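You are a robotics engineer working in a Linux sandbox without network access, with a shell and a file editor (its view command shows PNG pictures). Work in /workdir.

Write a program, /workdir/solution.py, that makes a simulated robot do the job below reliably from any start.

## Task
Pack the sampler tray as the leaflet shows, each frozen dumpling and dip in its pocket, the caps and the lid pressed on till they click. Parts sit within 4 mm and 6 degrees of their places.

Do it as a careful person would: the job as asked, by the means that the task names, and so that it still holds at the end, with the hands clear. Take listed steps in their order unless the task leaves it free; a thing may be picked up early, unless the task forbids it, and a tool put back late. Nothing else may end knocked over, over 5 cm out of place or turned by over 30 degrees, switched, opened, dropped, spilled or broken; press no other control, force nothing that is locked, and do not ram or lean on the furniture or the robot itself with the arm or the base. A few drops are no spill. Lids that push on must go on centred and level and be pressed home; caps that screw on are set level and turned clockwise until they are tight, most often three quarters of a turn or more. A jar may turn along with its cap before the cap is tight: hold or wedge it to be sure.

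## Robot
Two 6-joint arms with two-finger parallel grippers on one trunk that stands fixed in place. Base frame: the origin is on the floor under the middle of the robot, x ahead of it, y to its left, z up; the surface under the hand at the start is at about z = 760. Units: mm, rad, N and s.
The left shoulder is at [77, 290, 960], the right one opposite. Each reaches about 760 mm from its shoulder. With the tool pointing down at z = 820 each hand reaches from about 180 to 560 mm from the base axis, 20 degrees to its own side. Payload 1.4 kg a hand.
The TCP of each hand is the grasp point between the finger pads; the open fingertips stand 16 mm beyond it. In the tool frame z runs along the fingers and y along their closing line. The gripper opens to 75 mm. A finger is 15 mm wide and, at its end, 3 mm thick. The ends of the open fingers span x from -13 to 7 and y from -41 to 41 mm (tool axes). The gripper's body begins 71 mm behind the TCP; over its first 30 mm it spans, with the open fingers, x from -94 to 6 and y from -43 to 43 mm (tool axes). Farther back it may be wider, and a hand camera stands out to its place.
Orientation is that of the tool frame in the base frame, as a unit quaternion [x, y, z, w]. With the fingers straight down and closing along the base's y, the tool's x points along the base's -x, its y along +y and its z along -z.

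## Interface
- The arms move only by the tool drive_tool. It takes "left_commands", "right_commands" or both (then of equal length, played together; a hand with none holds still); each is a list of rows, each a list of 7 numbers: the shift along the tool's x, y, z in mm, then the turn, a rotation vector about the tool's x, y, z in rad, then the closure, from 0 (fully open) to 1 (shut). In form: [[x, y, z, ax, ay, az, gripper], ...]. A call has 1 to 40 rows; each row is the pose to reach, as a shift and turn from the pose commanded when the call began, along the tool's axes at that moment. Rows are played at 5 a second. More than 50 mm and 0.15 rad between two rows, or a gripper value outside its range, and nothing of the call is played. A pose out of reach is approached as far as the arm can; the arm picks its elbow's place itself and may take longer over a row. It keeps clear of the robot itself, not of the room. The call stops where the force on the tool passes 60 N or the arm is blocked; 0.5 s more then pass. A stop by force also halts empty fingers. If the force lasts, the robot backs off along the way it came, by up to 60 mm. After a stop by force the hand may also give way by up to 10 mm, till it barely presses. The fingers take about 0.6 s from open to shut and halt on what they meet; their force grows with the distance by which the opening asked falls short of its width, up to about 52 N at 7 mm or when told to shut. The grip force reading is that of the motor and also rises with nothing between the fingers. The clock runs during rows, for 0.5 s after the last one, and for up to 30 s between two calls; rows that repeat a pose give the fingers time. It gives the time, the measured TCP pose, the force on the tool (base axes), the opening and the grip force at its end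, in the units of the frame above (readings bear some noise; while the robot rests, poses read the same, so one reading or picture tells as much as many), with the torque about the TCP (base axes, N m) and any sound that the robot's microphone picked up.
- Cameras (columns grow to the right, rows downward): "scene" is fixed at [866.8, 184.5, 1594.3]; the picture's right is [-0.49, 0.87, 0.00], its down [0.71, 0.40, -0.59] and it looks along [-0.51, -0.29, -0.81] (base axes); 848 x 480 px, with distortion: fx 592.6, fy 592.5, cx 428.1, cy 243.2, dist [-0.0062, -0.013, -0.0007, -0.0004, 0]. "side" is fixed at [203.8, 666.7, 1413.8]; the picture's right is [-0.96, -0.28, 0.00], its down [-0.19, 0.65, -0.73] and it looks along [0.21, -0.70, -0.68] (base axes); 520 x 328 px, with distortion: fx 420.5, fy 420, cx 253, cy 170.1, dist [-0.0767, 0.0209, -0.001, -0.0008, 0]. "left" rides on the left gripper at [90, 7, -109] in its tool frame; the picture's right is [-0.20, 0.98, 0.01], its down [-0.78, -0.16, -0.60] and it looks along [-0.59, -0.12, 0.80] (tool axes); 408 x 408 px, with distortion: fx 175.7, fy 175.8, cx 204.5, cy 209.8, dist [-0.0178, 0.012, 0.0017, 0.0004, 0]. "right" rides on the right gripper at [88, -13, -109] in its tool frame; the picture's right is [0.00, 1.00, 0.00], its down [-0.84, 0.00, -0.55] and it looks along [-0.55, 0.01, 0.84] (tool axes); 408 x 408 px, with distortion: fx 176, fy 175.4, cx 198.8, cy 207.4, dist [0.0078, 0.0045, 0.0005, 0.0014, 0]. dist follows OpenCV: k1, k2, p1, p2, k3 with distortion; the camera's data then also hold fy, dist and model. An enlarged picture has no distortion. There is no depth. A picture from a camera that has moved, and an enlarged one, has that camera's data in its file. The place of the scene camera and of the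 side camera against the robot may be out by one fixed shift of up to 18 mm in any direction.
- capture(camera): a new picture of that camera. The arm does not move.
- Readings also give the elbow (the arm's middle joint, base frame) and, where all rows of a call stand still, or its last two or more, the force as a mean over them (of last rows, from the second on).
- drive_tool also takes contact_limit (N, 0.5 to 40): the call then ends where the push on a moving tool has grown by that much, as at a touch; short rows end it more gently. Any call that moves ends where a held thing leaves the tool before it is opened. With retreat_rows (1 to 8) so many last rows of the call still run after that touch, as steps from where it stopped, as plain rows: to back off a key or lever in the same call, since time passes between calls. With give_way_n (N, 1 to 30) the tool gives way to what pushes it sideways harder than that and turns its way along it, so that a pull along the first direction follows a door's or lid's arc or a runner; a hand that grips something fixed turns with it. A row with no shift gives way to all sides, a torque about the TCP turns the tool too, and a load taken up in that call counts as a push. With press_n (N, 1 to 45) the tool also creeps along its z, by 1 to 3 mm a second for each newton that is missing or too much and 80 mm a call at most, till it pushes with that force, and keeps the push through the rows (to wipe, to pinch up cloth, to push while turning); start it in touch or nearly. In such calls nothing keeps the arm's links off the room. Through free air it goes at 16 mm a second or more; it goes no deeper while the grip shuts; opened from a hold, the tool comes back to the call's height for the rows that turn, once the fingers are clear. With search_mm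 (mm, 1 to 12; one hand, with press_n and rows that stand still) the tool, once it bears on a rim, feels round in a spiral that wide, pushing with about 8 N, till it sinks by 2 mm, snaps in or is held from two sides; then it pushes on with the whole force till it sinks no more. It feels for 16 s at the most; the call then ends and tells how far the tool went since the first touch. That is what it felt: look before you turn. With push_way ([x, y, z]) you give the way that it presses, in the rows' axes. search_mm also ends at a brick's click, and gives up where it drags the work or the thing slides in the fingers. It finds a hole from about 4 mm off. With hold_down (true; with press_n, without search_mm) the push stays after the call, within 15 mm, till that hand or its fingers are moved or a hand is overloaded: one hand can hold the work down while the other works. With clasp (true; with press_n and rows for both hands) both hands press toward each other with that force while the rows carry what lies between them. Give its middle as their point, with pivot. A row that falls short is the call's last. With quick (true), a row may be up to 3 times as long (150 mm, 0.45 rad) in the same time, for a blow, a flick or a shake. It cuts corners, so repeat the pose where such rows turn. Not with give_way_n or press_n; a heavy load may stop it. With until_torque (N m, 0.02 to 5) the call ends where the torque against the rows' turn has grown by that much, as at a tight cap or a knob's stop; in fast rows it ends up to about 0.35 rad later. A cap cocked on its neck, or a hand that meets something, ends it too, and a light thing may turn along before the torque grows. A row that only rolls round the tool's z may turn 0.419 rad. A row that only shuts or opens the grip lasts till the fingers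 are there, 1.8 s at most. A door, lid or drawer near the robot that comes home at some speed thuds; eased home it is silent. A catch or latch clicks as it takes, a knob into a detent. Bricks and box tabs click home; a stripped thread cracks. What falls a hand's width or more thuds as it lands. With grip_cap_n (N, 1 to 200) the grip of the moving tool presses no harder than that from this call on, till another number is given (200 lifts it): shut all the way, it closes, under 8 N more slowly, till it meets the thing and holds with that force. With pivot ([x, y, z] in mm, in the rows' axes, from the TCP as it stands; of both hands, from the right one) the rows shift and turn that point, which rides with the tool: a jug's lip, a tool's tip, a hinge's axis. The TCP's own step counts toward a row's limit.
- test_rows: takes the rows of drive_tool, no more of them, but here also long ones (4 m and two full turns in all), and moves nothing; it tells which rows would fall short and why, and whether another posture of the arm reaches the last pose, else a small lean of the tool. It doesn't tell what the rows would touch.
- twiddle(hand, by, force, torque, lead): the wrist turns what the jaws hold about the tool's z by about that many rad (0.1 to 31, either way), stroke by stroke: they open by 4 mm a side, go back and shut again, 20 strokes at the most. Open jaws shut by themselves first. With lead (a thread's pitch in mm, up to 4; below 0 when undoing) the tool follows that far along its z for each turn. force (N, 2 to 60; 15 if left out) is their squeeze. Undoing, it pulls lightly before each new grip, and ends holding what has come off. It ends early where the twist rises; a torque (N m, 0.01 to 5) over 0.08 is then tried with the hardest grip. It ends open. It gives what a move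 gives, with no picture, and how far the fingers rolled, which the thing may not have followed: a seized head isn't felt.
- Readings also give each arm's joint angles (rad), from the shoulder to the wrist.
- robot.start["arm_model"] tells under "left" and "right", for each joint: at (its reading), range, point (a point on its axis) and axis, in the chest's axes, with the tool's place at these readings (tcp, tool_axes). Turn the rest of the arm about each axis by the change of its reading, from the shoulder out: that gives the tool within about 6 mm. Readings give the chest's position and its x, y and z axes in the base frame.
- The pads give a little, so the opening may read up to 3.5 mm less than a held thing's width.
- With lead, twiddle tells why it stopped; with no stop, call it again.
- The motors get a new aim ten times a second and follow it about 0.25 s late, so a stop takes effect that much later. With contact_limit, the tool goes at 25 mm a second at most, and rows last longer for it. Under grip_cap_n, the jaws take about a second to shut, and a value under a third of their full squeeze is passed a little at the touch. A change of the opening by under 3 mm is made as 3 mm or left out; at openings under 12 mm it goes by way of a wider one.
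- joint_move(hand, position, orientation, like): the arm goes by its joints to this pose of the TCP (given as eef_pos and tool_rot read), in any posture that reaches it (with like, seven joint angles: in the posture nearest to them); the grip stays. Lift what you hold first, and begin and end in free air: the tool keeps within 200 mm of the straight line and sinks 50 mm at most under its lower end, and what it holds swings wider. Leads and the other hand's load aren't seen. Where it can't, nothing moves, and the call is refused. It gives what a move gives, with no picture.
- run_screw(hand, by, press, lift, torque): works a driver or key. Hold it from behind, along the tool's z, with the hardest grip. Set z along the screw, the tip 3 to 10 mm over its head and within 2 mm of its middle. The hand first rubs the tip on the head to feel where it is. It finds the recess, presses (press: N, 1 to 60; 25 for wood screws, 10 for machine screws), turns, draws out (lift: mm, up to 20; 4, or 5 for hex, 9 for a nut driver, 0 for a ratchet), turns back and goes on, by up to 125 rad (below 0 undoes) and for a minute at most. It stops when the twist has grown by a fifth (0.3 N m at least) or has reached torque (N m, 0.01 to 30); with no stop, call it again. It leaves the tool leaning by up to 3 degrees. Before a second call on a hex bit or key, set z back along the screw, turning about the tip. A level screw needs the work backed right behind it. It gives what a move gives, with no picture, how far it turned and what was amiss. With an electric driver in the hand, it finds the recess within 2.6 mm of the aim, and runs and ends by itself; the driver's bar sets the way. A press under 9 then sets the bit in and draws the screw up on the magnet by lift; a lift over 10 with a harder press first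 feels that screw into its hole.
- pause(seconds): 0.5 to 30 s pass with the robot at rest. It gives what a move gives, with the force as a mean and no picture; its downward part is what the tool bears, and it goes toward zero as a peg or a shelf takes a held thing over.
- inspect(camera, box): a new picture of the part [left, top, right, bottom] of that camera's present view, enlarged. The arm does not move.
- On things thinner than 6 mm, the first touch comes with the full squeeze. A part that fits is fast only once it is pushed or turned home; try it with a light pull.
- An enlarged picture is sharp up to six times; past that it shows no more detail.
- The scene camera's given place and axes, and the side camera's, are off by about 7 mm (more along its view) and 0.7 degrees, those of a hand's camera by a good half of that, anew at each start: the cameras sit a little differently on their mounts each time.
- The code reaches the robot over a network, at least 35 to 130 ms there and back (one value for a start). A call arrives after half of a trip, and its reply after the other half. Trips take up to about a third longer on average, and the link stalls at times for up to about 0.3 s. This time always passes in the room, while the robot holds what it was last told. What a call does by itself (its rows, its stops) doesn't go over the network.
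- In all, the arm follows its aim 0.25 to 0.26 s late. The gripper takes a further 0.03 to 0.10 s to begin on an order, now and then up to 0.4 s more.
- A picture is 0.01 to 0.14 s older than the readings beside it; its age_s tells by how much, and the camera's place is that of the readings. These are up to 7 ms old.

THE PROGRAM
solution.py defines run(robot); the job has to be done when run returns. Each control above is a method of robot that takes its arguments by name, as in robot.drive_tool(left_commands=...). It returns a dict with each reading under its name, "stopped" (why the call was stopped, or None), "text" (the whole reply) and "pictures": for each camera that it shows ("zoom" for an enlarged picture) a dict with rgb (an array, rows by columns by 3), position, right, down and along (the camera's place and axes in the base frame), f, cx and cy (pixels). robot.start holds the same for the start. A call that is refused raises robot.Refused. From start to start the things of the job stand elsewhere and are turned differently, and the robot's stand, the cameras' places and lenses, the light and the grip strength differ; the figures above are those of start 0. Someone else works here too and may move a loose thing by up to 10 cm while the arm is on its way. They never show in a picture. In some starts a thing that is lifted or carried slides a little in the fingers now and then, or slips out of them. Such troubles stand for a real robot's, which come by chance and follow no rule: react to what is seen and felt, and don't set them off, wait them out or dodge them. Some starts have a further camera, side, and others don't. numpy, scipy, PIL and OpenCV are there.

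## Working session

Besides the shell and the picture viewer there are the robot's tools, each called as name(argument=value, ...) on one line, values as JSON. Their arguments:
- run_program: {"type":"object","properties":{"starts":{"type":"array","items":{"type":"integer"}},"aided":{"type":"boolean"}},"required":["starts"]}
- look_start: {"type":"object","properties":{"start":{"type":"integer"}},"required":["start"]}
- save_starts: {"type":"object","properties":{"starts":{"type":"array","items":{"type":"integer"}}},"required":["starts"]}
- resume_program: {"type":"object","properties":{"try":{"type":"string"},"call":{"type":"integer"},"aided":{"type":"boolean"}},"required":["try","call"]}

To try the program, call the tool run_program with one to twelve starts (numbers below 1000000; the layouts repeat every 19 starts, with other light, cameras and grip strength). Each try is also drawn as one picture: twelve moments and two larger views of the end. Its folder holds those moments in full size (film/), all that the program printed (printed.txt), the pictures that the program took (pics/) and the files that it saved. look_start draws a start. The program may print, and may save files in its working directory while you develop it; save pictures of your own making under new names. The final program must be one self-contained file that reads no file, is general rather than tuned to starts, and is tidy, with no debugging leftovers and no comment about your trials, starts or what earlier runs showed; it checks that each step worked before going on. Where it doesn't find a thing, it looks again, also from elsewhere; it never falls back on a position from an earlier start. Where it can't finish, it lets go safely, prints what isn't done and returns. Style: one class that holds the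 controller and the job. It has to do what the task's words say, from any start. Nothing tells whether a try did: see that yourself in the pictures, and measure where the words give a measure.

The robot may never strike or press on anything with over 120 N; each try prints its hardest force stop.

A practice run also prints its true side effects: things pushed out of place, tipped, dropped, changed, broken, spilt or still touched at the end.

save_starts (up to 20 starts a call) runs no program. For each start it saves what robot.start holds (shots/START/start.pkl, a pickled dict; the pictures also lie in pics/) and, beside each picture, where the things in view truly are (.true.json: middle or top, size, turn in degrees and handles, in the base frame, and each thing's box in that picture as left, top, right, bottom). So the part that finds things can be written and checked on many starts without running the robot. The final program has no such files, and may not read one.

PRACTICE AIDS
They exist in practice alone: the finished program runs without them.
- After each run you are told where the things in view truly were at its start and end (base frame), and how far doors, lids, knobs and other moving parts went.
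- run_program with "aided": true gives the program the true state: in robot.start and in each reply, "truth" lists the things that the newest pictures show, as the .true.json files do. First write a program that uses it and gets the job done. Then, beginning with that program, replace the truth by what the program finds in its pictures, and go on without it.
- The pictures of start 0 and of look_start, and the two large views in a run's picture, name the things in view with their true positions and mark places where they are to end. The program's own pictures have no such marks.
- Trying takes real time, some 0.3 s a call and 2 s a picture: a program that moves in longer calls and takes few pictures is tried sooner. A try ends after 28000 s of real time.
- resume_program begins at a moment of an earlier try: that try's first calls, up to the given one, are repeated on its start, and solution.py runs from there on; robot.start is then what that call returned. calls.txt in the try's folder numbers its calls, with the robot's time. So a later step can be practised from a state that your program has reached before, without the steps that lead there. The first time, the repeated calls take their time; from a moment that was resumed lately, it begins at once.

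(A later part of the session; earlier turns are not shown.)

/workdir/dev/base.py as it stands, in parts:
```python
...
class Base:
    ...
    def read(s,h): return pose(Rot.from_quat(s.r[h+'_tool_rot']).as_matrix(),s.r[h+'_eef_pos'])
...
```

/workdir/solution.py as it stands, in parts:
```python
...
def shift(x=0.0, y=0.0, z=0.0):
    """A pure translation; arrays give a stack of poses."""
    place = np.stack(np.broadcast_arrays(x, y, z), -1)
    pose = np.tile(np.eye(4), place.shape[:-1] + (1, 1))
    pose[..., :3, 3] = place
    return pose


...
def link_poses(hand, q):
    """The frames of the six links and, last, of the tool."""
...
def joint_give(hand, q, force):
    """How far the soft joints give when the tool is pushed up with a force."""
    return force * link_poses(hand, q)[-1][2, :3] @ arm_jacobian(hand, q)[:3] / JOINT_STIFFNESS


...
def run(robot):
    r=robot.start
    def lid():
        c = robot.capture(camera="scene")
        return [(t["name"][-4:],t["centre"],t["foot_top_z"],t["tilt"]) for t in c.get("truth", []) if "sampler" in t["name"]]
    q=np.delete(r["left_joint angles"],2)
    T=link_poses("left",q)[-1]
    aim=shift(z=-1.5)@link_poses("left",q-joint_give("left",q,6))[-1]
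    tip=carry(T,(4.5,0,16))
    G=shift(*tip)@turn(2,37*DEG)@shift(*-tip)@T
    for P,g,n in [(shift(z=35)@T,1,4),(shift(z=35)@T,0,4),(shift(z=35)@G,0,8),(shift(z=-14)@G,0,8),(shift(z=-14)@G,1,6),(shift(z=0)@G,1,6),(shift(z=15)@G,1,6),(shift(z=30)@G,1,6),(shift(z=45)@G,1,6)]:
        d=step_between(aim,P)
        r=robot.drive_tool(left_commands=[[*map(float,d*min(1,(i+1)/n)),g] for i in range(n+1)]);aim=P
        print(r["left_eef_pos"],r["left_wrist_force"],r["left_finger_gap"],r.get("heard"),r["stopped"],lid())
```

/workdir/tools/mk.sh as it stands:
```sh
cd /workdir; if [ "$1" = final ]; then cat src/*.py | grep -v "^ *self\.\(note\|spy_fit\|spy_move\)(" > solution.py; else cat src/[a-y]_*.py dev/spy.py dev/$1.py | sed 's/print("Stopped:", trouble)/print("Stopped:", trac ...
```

resume_program(try="046_start248", call=581, aided=true)

```text
start 248: the program ran to its end; ended at 788 s after 18 calls; force stops 0; side effects: sampler lid is still touched; picture: runs/051_start248/film.png
truly, at the start (base frame, mm): black sampler tray middle [518.0, 28.0, 776.0], turned -79.0 degrees; frozen white dumpling middle [404.0, 293.0, 789.0], turned -1.0 degrees; frozen white dumpling middle [441.0, 351.0, 789.0], turned 49.0 degrees; frozen white dumpling middle [455.0, 228.0, 789.0], turned 74.0 degrees; frozen green dumpling middle [529.0, 217.0, 789.0], turned -92.0 degrees; frozen green dumpling middle [458.0, 293.0, 789.0], turned -94.0 degrees; frozen green dumpling middle [394.0, 229.0, 789.0], turned -68.0 degrees; frozen purple dumpling middle [360.0, 355.0, 789.0], turned 73.0 degrees; frozen purple dumpling middle [504.0, 289.0, 789.0], turned 77.0 degrees; frozen purple dumpling middle [520.0, 351.0, 789.0], turned -127.0 degrees; red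 dip pot middle [382.0, -62.0, 784.0], turned -49.0 degrees; yellow dip pot middle [321.0, 235.0, 784.0], turned -163.0 degrees; white pot cap middle [368.0, 87.0, 775.0], turned 14.0 degrees; white pot cap middle [385.0, 4.0, 775.0], turned -115.0 degrees; clear sampler lid middle [582.0, -321.0, 801.0], turned 25.0 degrees; frozen dumpling tray middle [458.0, 293.0, 776.0], turned -80.0 degrees
truly, at the end (base frame, mm): black sampler tray middle [516.0, 36.0, 820.0], turned -81.0 degrees; frozen white dumpling middle [566.0, 4.0, 832.0], turned -80.0 degrees; frozen white dumpling middle [458.0, 113.0, 837.0], turned -80.0 degrees; frozen white dumpling middle [514.0, 59.0, 835.0], turned -82.0 degrees; frozen green dumpling middle [502.0, 120.0, 836.0], turned 100.0 degrees; frozen green dumpling middle [479.0, -11.0, 834.0], turned -80.0 degrees; frozen green dumpling middle [556.0, 64.0, 833.0], turned -80.0 degrees; frozen purple dumpling middle [549.0, 127.0, 835.0], turned -81.0 degrees; frozen purple dumpling middle [469.0, 49.0, 836.0], turned 100.0 degrees; frozen purple dumpling middle [523.0, -4.0, 833.0], turned 99.0 degrees; red dip pot middle [502.0, -64.0, 831.0], turned -10.0 degrees; yellow dip pot middle [565.0, -53.0, 829.0], turned -155.0 degrees; white pot cap middle [502.0, -64.0, 844.0], turned -27.0 degrees; white pot cap middle [565.0, -53.0, 842.0], turned -121.0 degrees; clear sampler lid middle [518.0, 35.0, 852.0], turned 99.0 degrees; frozen dumpling tray middle [458.0, 293.0, 776.0], turned -80.0 degrees
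[518.0, 28.5, 884.0] [2.6, -1.7, -0.5] 0.0 None None [('tray', [522.0, 30.0, 776.0], [770.0, 782.0], 0), (' lid', [523.0, 30.0, 808.0], [776.0, 839.0], 0), ('flet', [731.0, 235.0, 901.0], [770.0, 1033.0], 0)]
[517.5, 28.8, 884.7] [1.1, -1.1, 0.3] 74.8 None None [('tray', [522.0, 30.0, 776.0], [770.0, 782.0], 0), (' lid', [523.0, 30.0, 808.0], [776.0, 839.0], 0), ('flet', [731.0, 235.0, 901.0], [770.0, 1033.0], 0)]
[520.1, 26.9, 891.9] [-1.8, 0.8, 0.0] 74.8 None None [('tray', [522.0, 30.0, 776.0], [770.0, 782.0], 0), (' lid', [523.0, 30.0, 808.0], [776.0, 839.0], 0), ('flet', [731.0, 235.0, 901.0], [770.0, 1033.0], 0)]
[515.2, 29.3, 835.2] [2.1, -2.0, 3.0] 74.8 None None [('tray', [523.0, 30.0, 776.0], [770.0, 782.0], 0), (' lid', [523.0, 30.0, 808.0], [776.0, 839.0], 0)]
[515.5, 28.4, 836.1] [-0.3, 0.9, 0.1] 59.4 None None [('tray', [522.0, 32.0, 776.0], [770.0, 782.0], 0), (' lid', [523.0, 32.0, 808.0], [776.0, 839.0], 0)]
[513.1, 29.5, 838.9] [-3.0, 2.0, -5.1] 59.4 None None [('tray', [520.0, 34.0, 778.0], [770.0, 786.0], 1), (' lid', [520.0, 34.0, 810.0], [776.0, 844.0], 1)]
[510.0, 32.0, 849.2] [-3.6, 2.7, -6.9] 59.4 None None [('tray', [515.0, 37.0, 788.0], [776.0, 800.0], 2), (' lid', [516.0, 36.0, 820.0], [783.0, 857.0], 2)]
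[511.7, 31.2, 865.9] [-3.0, 1.3, -5.2] 59.4 None None [('tray', [517.0, 36.0, 805.0], [793.0, 816.0], 2), (' lid', [518.0, 35.0, 837.0], [800.0, 873.0], 2)]
[511.9, 31.0, 881.3] [-1.1, 0.2, -4.4] 59.4 None None [('tray', [516.0, 36.0, 820.0], [808.0, 831.0], 2), (' lid', [518.0, 35.0, 852.0], [815.0, 889.0], 2)]
```

resume_program(try="046_start248", call=575, aided=true)

```text
start 248: the program ran to its end; ended at 786 s after 18 calls; force stops 0; side effects: none; picture: runs/052_start248/film.png
truly, at the start (base frame, mm): black sampler tray middle [518.0, 28.0, 776.0], turned -79.0 degrees; frozen white dumpling middle [404.0, 293.0, 789.0], turned -1.0 degrees; frozen white dumpling middle [441.0, 351.0, 789.0], turned 49.0 degrees; frozen white dumpling middle [455.0, 228.0, 789.0], turned 74.0 degrees; frozen green dumpling middle [529.0, 217.0, 789.0], turned -92.0 degrees; frozen green dumpling middle [458.0, 293.0, 789.0], turned -94.0 degrees; frozen green dumpling middle [394.0, 229.0, 789.0], turned -68.0 degrees; frozen purple dumpling middle [360.0, 355.0, 789.0], turned 73.0 degrees; frozen purple dumpling middle [504.0, 289.0, 789.0], turned 77.0 degrees; frozen purple dumpling middle [520.0, 351.0, 789.0], turned -127.0 degrees; red dip pot middle [382.0, -62.0, 784.0], turned -49.0 degrees; yellow dip pot middle [321.0, 235.0, 784.0], turned -163.0 degrees; white pot cap middle [368.0, 87.0, 775.0], turned 14.0 degrees; white pot cap middle [385.0, 4.0, 775.0], turned -115.0 degrees; clear sampler lid middle [582.0, -321.0, 801.0], turned 25.0 degrees; frozen dumpling tray middle [458.0, 293.0, 776.0], turned -80.0 degrees
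truly, at the end (base frame, mm): black sampler tray middle [523.0, 30.0, 776.0], turned -81.0 degrees; frozen white dumpling middle [572.0, -1.0, 790.0], turned -80.0 degrees; frozen white dumpling middle [463.0, 108.0, 790.0], turned -80.0 degrees; frozen white dumpling middle [520.0, 54.0, 790.0], turned -82.0 degrees; frozen green dumpling middle [507.0, 115.0, 790.0], turned 100.0 degrees; frozen green dumpling middle [485.0, -16.0, 790.0], turned -80.0 degrees; frozen green dumpling middle [562.0, 59.0, 790.0], turned -80.0 degrees; frozen purple dumpling middle [554.0, 122.0, 790.0], turned -81.0 degrees; frozen purple dumpling middle [474.0, 44.0, 790.0], turned 100.0 degrees; frozen purple dumpling middle [528.0, -9.0, 790.0], turned 99.0 degrees; red dip pot middle [508.0, -69.0, 789.0], turned -10.0 degrees; yellow dip pot middle [571.0, -58.0, 789.0], turned -155.0 degrees; white pot cap middle [508.0, -69.0, 802.0], turned -27.0 degrees; white pot cap middle [571.0, -58.0, 802.0], turned -121.0 degrees; clear sampler lid middle [523.0, 30.0, 808.0], turned 99.0 degrees; sampler leaflet middle [731.0, 235.0, 901.0], turned -78.0 degrees
[529.7, 24.0, 930.9] [3.0, -1.9, -0.5] 0.0 None None [('tray', [523.0, 30.0, 776.0], [770.0, 782.0], 0), (' lid', [523.0, 30.0, 808.0], [776.0, 839.0], 0), ('flet', [731.0, 235.0, 901.0], [770.0, 1033.0], 0)]
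[529.7, 23.8, 937.8] [-2.8, 1.1, -0.7] 74.8 None None [('tray', [523.0, 30.0, 776.0], [770.0, 782.0], 0), (' lid', [523.0, 30.0, 808.0], [776.0, 839.0], 0), ('flet', [731.0, 235.0, 901.0], [770.0, 1033.0], 0)]
[530.2, 23.8, 937.1] [-2.8, 1.8, -0.9] 74.8 None None [('tray', [523.0, 30.0, 776.0], [770.0, 782.0], 0), (' lid', [523.0, 30.0, 808.0], [776.0, 839.0], 0), ('flet', [731.0, 235.0, 901.0], [770.0, 1033.0], 0)]
[531.0, 22.4, 875.3] [1.1, -1.0, -0.5] 74.8 None None [('tray', [523.0, 30.0, 776.0], [770.0, 782.0], 0), (' lid', [523.0, 30.0, 808.0], [776.0, 839.0], 0), ('flet', [731.0, 235.0, 901.0], [770.0, 1033.0], 0)]
[531.8, 22.9, 875.6] [1.6, -2.5, -0.1] 0.0 None None [('tray', [523.0, 30.0, 776.0], [770.0, 782.0], 0), (' lid', [523.0, 30.0, 808.0], [776.0, 839.0], 0), ('flet', [731.0, 235.0, 901.0], [770.0, 1033.0], 0)]
[532.0, 23.0, 889.7] [-1.1, 0.7, -0.2] 0.0 None None [('tray', [523.0, 30.0, 776.0], [770.0, 782.0], 0), (' lid', [523.0, 30.0, 808.0], [776.0, 839.0], 0), ('flet', [731.0, 235.0, 901.0], [770.0, 1033.0], 0)]
[530.8, 23.8, 910.2] [-1.2, 1.7, -0.6] 0.0 None None [('tray', [523.0, 30.0, 776.0], [770.0, 782.0], 0), (' lid', [523.0, 30.0, 808.0], [776.0, 839.0], 0), ('flet', [731.0, 235.0, 901.0], [770.0, 1033.0], 0)]
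[530.7, 24.0, 930.8] [1.4, 0.1, 1.3] 0.0 None None [('tray', [523.0, 30.0, 776.0], [770.0, 782.0], 0), (' lid', [523.0, 30.0, 808.0], [776.0, 839.0], 0), ('flet', [731.0, 235.0, 901.0], [770.0, 1033.0], 0)]
[527.9, 25.2, 944.9] [0.6, 0.3, 0.7] 0.0 None None [('tray', [523.0, 30.0, 776.0], [770.0, 782.0], 0), (' lid', [523.0, 30.0, 808.0], [776.0, 839.0], 0), ('flet', [731.0, 235.0, 901.0], [770.0, 1033.0], 0)]
```

```bash
cd /workdir; python - <<'EOF'
s=open('solution.py').read()
s=s.replace('''    T=link_poses("left",q)[-1]
    aim=shift(z=-1.5)@link_poses("left",q-joint_give("left",q,6))[-1]
''','''    T=link_poses("left",np.array([0.525, 1.038, 0.752, 1.026, 1.552, 0.038]))[-1]
    aim=shift(z=-4)@link_poses("left",q)[-1]
''')
open('solution.py','w').write(s)
EOF
```

```text
(no output)
```

resume_program(try="046_start248", call=575, aided=true)

```text
start 248: the program ran to its end; ended at 783 s after 18 calls; force stops 0; side effects: sampler lid is still touched; picture: runs/053_start248/film.png
truly, at the start (base frame, mm): black sampler tray middle [518.0, 28.0, 776.0], turned -79.0 degrees; frozen white dumpling middle [404.0, 293.0, 789.0], turned -1.0 degrees; frozen white dumpling middle [441.0, 351.0, 789.0], turned 49.0 degrees; frozen white dumpling middle [455.0, 228.0, 789.0], turned 74.0 degrees; frozen green dumpling middle [529.0, 217.0, 789.0], turned -92.0 degrees; frozen green dumpling middle [458.0, 293.0, 789.0], turned -94.0 degrees; frozen green dumpling middle [394.0, 229.0, 789.0], turned -68.0 degrees; frozen purple dumpling middle [360.0, 355.0, 789.0], turned 73.0 degrees; frozen purple dumpling middle [504.0, 289.0, 789.0], turned 77.0 degrees; frozen purple dumpling middle [520.0, 351.0, 789.0], turned -127.0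 degrees; red dip pot middle [382.0, -62.0, 784.0], turned -49.0 degrees; yellow dip pot middle [321.0, 235.0, 784.0], turned -163.0 degrees; white pot cap middle [368.0, 87.0, 775.0], turned 14.0 degrees; white pot cap middle [385.0, 4.0, 775.0], turned -115.0 degrees; clear sampler lid middle [582.0, -321.0, 801.0], turned 25.0 degrees; frozen dumpling tray middle [458.0, 293.0, 776.0], turned -80.0 degrees
truly, at the end (base frame, mm): black sampler tray middle [515.0, 37.0, 825.0], turned -80.0 degrees; frozen white dumpling middle [565.0, 5.0, 838.0], turned -80.0 degrees; frozen white dumpling middle [456.0, 113.0, 842.0], turned -80.0 degrees; frozen white dumpling middle [512.0, 59.0, 840.0], turned -82.0 degrees; frozen green dumpling middle [500.0, 121.0, 841.0], turned 100.0 degrees; frozen green dumpling middle [477.0, -10.0, 840.0], turned -79.0 degrees; frozen green dumpling middle [554.0, 64.0, 839.0], turned -80.0 degrees; frozen purple dumpling middle [547.0, 128.0, 840.0], turned -81.0 degrees; frozen purple dumpling middle [467.0, 50.0, 841.0], turned 100.0 degrees; frozen purple dumpling middle [521.0, -4.0, 839.0], turned 99.0 degrees; red dip pot middle [501.0, -63.0, 837.0], turned -10.0 degrees; yellow dip pot middle [563.0, -52.0, 836.0], turned -155.0 degrees; white pot cap middle [501.0, -63.0, 850.0], turned -27.0 degrees; white pot cap middle [564.0, -52.0, 849.0], turned -121.0 degrees; clear sampler lid middle [516.0, 36.0, 857.0], turned 100.0 degrees; sampler leaflet middle [731.0, 235.0, 901.0], turned -78.0 degrees
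[522.3, 27.1, 908.5] [-3.3, 1.7, -1.4] 0.0 None None [('tray', [523.0, 30.0, 776.0], [770.0, 782.0], 0), (' lid', [523.0, 30.0, 808.0], [776.0, 839.0], 0), ('flet', [731.0, 235.0, 901.0], [770.0, 1033.0], 0)]
[522.4, 27.2, 908.6] [-1.8, 0.1, 0.8] 74.8 None None [('tray', [523.0, 30.0, 776.0], [770.0, 782.0], 0), (' lid', [523.0, 30.0, 808.0], [776.0, 839.0], 0), ('flet', [731.0, 235.0, 901.0], [770.0, 1033.0], 0)]
[523.9, 27.6, 911.3] [-1.6, 1.4, -0.5] 74.8 None None [('tray', [523.0, 30.0, 776.0], [770.0, 782.0], 0), (' lid', [523.0, 30.0, 808.0], [776.0, 839.0], 0), ('flet', [731.0, 235.0, 901.0], [770.0, 1033.0], 0)]
[520.2, 29.3, 847.4] [-0.7, 0.7, -0.5] 74.8 None None [('tray', [523.0, 30.0, 776.0], [770.0, 782.0], 0), (' lid', [523.0, 30.0, 808.0], [776.0, 839.0], 0)]
[519.9, 29.3, 847.6] [1.2, -0.9, 0.6] 59.6 None None [('tray', [522.0, 32.0, 776.0], [770.0, 782.0], 0), (' lid', [522.0, 32.0, 808.0], [776.0, 839.0], 0)]
[515.7, 32.1, 854.3] [-2.2, 2.7, -4.7] 59.6 None None [('tray', [516.0, 36.0, 782.0], [773.0, 792.0], 1), (' lid', [517.0, 35.0, 814.0], [779.0, 849.0], 1)]
[515.5, 32.5, 868.8] [-2.9, 2.2, -7.0] 59.6 None None [('tray', [516.0, 36.0, 796.0], [787.0, 806.0], 2), (' lid', [517.0, 36.0, 828.0], [793.0, 864.0], 2)]
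[516.7, 32.0, 883.5] [-2.1, 1.3, -5.3] 59.6 None None [('tray', [517.0, 35.0, 811.0], [802.0, 821.0], 1), (' lid', [518.0, 35.0, 843.0], [808.0, 879.0], 1)]
[515.4, 32.5, 897.8] [-0.6, 0.3, -4.4] 59.6 None None [('tray', [515.0, 37.0, 825.0], [815.0, 835.0], 2), (' lid', [516.0, 36.0, 857.0], [822.0, 893.0], 2), ('flet', [731.0, 235.0, 901.0], [770.0, 1033.0], 0)]
```

```bash
cd /workdir; sed -i 's/aim=shift(z=-4)@link_poses/print(r["left_eef_pos"],r.get("heard"));aim=shift(z=6)@link_poses/' solution.py; tail -18 solution.py | cut -c1-200; tail -22 runs/030_start77/notes.txt | cut -c1-150
```

```text
        print("Not done: " + ", ".join(left) if left else "The tray is packed; caps and lid have clicked.")



def run(robot):
    r=robot.start
    def lid():
        c = robot.capture(camera="scene")
        return [(t["name"][-4:],t["centre"],t["foot_top_z"],t["tilt"]) for t in c.get("truth", []) if "sampler" in t["name"]]
    q=np.delete(r["left_joint angles"],2)
    T=link_poses("left",np.array([0.525, 1.038, 0.752, 1.026, 1.552, 0.038]))[-1]
    print(r["left_eef_pos"],r.get("heard"));aim=shift(z=6)@link_poses("left",q)[-1]
    tip=carry(T,(4.5,0,16))
    G=shift(*tip)@turn(2,37*DEG)@shift(*-tip)@T
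    for P,g,n in [(shift(z=35)@T,1,4),(shift(z=35)@T,0,4),(shift(z=35)@G,0,8),(shift(z=-14)@G,0,8),(shift(z=-14)@G,1,6),(shift(z=0)@G,1,6),(shift(z=15)@G,1,6),(shift(z=30)@G,1,6),(shift(z=45)@G,1,6)]:
        d=step_between(aim,P)
        r=robot.drive_tool(left_commands=[[*map(float,d*min(1,(i+1)/n)),g] for i in range(n+1)]);aim=P
        print(r["left_eef_pos"],r["left_wrist_force"],r["left_finger_gap"],r.get("heard"),r["stopped"],lid())
680 #516 gripped 59.2 59.49738603063395 [-0.45  0.61 -1.45  0.01 -0.   -0.  ]
682 #518     held_teallid sup 0.95 shown 0.73 sur 1.1 [ 0.6 -0.2  0.   0.   0.   0.1] sc 0.00 fit-true [0.4 1.  1.8] yaw 0 tilt 0
686 #520     tray sup 0.71 shown 0.82 sur 2.6 [ 0.1 -0.4 -1.2 -0.2  0.1 -0.1] 
686 #520     held_teallid sup 0.80 shown 0.73 sur 0.5 [ 0.1 -0.2 -0.   0.  -0.   0.3] sc 0.00 fit-true [-1.2  0.3  1. ] yaw -0 tilt 0
688 #522     tray sup 0.62 shown 0.85 sur 1.7 [-0.5  0.3  0.5  0.   0.2 -0. ] 
688 #522     held_teallid sup 0.75 shown 0.73 sur 0.2 [ 0.1  0.   0.  -0.   0.  -0.2] sc 0.00 fit-true [-1.4  0.1  1.2] yaw -0 tilt 0
693 #526     settle 4 [ 0.4 -0.3  0.5  0.8 -0.4 -0.4] 
694 #527 lower 0 [-0.73 -1.81  0.37  0.06 -0.24  0.17] [-1.4, 0.2, 0.0] 59.2
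695 #528 opened [-0.68  2.3   0.73  0.3   0.11 -0.13]
697 #530     tray sup 0.65 shown 0.85 sur 0.9 [-0.1 -0.1 -0.1 -0.1  0.   0.1] 
697 #530     check_slot_teallid sup 0.81 shown 1.00 sur 0.3 [-0.7 -0.5  0.1  0.2 -0.   0.4] sc 0.83 fit-true [-0.6  0.6 -0.1] yaw 0 tilt 0
697 #530 check teal lid 0.81 [-0.67 -0.52  0.07  0.18 -0.03  0.43]
697 #530 STEP 13 teal lid
706 #533     tray sup 0.73 shown 0.79 sur 1.5 [ 0.2 -1.  -0.6 -0.   0.   0.1] 
713 #535     settle 0 [ 0.5 -0.3 -0.1  0.   0.2  0.1] 
715 #537 press 6 [ 0.56 -0.29 -0.89] [-0.4, -0.3, 3.8] False
716 #538 press 12 [ 0.48 -0.02 -2.45] [-3.9, 2.2, 10.8] False
717 #539 press 18 [ 0.48 -0.23 -3.48] [0.5, -0.3, 18.3] False
718 #540 press 24 [-1.56  1.19 -6.55] [2.2, -2.3, 23.9] False
720 #541 press 30 [-1.6   1.31 -6.93] [1.9, -0.7, 24.1] False
722 #542 TEXT None ['heard: snap'] ['heard']
722 #542 press 36 [-0.81  1.14 -7.19] [-2.6, -0.1, 24.3] True
```

resume_program(try="046_start248", call=570, aided=true)

```text
start 248: the program ran to its end; ended at 773 s after 18 calls; force stops 0; side effects: sampler lid is still touched; picture: runs/054_start248/film.png
truly, at the start (base frame, mm): black sampler tray middle [518.0, 28.0, 776.0], turned -79.0 degrees; frozen white dumpling middle [404.0, 293.0, 789.0], turned -1.0 degrees; frozen white dumpling middle [441.0, 351.0, 789.0], turned 49.0 degrees; frozen white dumpling middle [455.0, 228.0, 789.0], turned 74.0 degrees; frozen green dumpling middle [529.0, 217.0, 789.0], turned -92.0 degrees; frozen green dumpling middle [458.0, 293.0, 789.0], turned -94.0 degrees; frozen green dumpling middle [394.0, 229.0, 789.0], turned -68.0 degrees; frozen purple dumpling middle [360.0, 355.0, 789.0], turned 73.0 degrees; frozen purple dumpling middle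 [504.0, 289.0, 789.0], turned 77.0 degrees; frozen purple dumpling middle [520.0, 351.0, 789.0], turned -127.0 degrees; red dip pot middle [382.0, -62.0, 784.0], turned -49.0 degrees; yellow dip pot middle [321.0, 235.0, 784.0], turned -163.0 degrees; white pot cap middle [368.0, 87.0, 775.0], turned 14.0 degrees; white pot cap middle [385.0, 4.0, 775.0], turned -115.0 degrees; clear sampler lid middle [582.0, -321.0, 801.0], turned 25.0 degrees; frozen dumpling tray middle [458.0, 293.0, 776.0], turned -80.0 degrees
truly, at the end (base frame, mm): black sampler tray middle [523.0, 31.0, 776.0], turned -81.0 degrees; frozen white dumpling middle [572.0, -2.0, 790.0], turned -80.0 degrees; frozen white dumpling middle [464.0, 109.0, 790.0], turned -80.0 degrees; frozen white dumpling middle [520.0, 54.0, 790.0], turned -82.0 degrees; frozen green dumpling middle [508.0, 114.0, 790.0], turned 100.0 degrees; frozen green dumpling middle [485.0, -16.0, 790.0], turned -80.0 degrees; frozen green dumpling middle [562.0, 59.0, 790.0], turned -80.0 degrees; frozen purple dumpling middle [555.0, 123.0, 790.0], turned -81.0 degrees; frozen purple dumpling middle [475.0, 44.0, 790.0], turned 100.0 degrees; frozen purple dumpling middle [529.0, -10.0, 790.0], turned 99.0 degrees; red dip pot middle [508.0, -68.0, 789.0], turned -11.0 degrees; yellow dip pot middle [571.0, -58.0, 789.0], turned -155.0 degrees; white pot cap middle [508.0, -68.0, 802.0], turned -27.0 degrees; white pot cap middle [571.0, -58.0, 802.0], turned -121.0 degrees; clear sampler lid middle [527.0, 29.0, 869.0], turned 99.0 degrees; sampler leaflet middle [731.0, 235.0, 901.0], turned -78.0 degrees
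[520.9, 26.6, 890.4] None
[520.2, 27.3, 888.3] [1.0, -0.6, 0.4] 50.8 None None [('tray', [523.0, 30.0, 776.0], [770.0, 782.0], 0), (' lid', [523.0, 30.0, 808.0], [776.0, 839.0], 0), ('flet', [731.0, 235.0, 901.0], [770.0, 1033.0], 0)]
[520.1, 27.5, 887.1] [-1.6, 0.0, 1.0] 74.8 None None [('tray', [523.0, 30.0, 776.0], [770.0, 782.0], 0), (' lid', [523.0, 30.0, 808.0], [776.0, 839.0], 0), ('flet', [731.0, 235.0, 901.0], [770.0, 1033.0], 0)]
[519.9, 25.4, 888.7] [-1.0, 0.9, -0.3] 74.8 None None [('tray', [523.0, 30.0, 776.0], [770.0, 782.0], 0), (' lid', [523.0, 30.0, 808.0], [776.0, 839.0], 0), ('flet', [731.0, 235.0, 901.0], [770.0, 1033.0], 0)]
[515.8, 27.2, 834.8] [3.0, -1.6, 2.9] 74.8 None None [('tray', [523.0, 30.0, 776.0], [770.0, 782.0], 0), (' lid', [523.0, 30.0, 808.0], [776.0, 839.0], 0)]
[516.2, 27.7, 835.0] [0.4, -0.5, 0.3] 59.6 None None [('tray', [523.0, 31.0, 776.0], [770.0, 782.0], 0), (' lid', [523.0, 31.0, 808.0], [776.0, 839.0], 0)]
[516.7, 27.5, 843.8] [-1.6, 1.5, -1.5] 59.6 None None [('tray', [523.0, 31.0, 776.0], [770.0, 782.0], 0), (' lid', [524.0, 31.0, 816.0], [784.0, 848.0], 0)]
[517.4, 27.7, 861.3] [-2.0, 1.6, -0.4] 59.6 None None [('tray', [523.0, 31.0, 776.0], [770.0, 782.0], 0), (' lid', [524.0, 31.0, 834.0], [801.0, 867.0], 0)]
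[518.2, 27.3, 879.1] [-1.5, 1.0, -0.7] 59.6 None None [('tray', [523.0, 31.0, 776.0], [770.0, 782.0], 0), (' lid', [526.0, 30.0, 852.0], [818.0, 885.0], 1), ('flet', [731.0, 235.0, 901.0], [770.0, 1033.0], 0)]
[519.4, 26.5, 896.5] [-1.1, 1.6, -1.0] 59.6 None None [('tray', [523.0, 31.0, 776.0], [770.0, 782.0], 0), (' lid', [527.0, 29.0, 869.0], [835.0, 904.0], 1), ('flet', [731.0, 235.0, 901.0], [770.0, 1033.0], 0)]
```

```bash
cd /workdir; cp dev/final_046.py solution.py; cmp solution.py runs/046_start248/solution.py && echo "identical to run 046"
```

```text
identical to run 046
```

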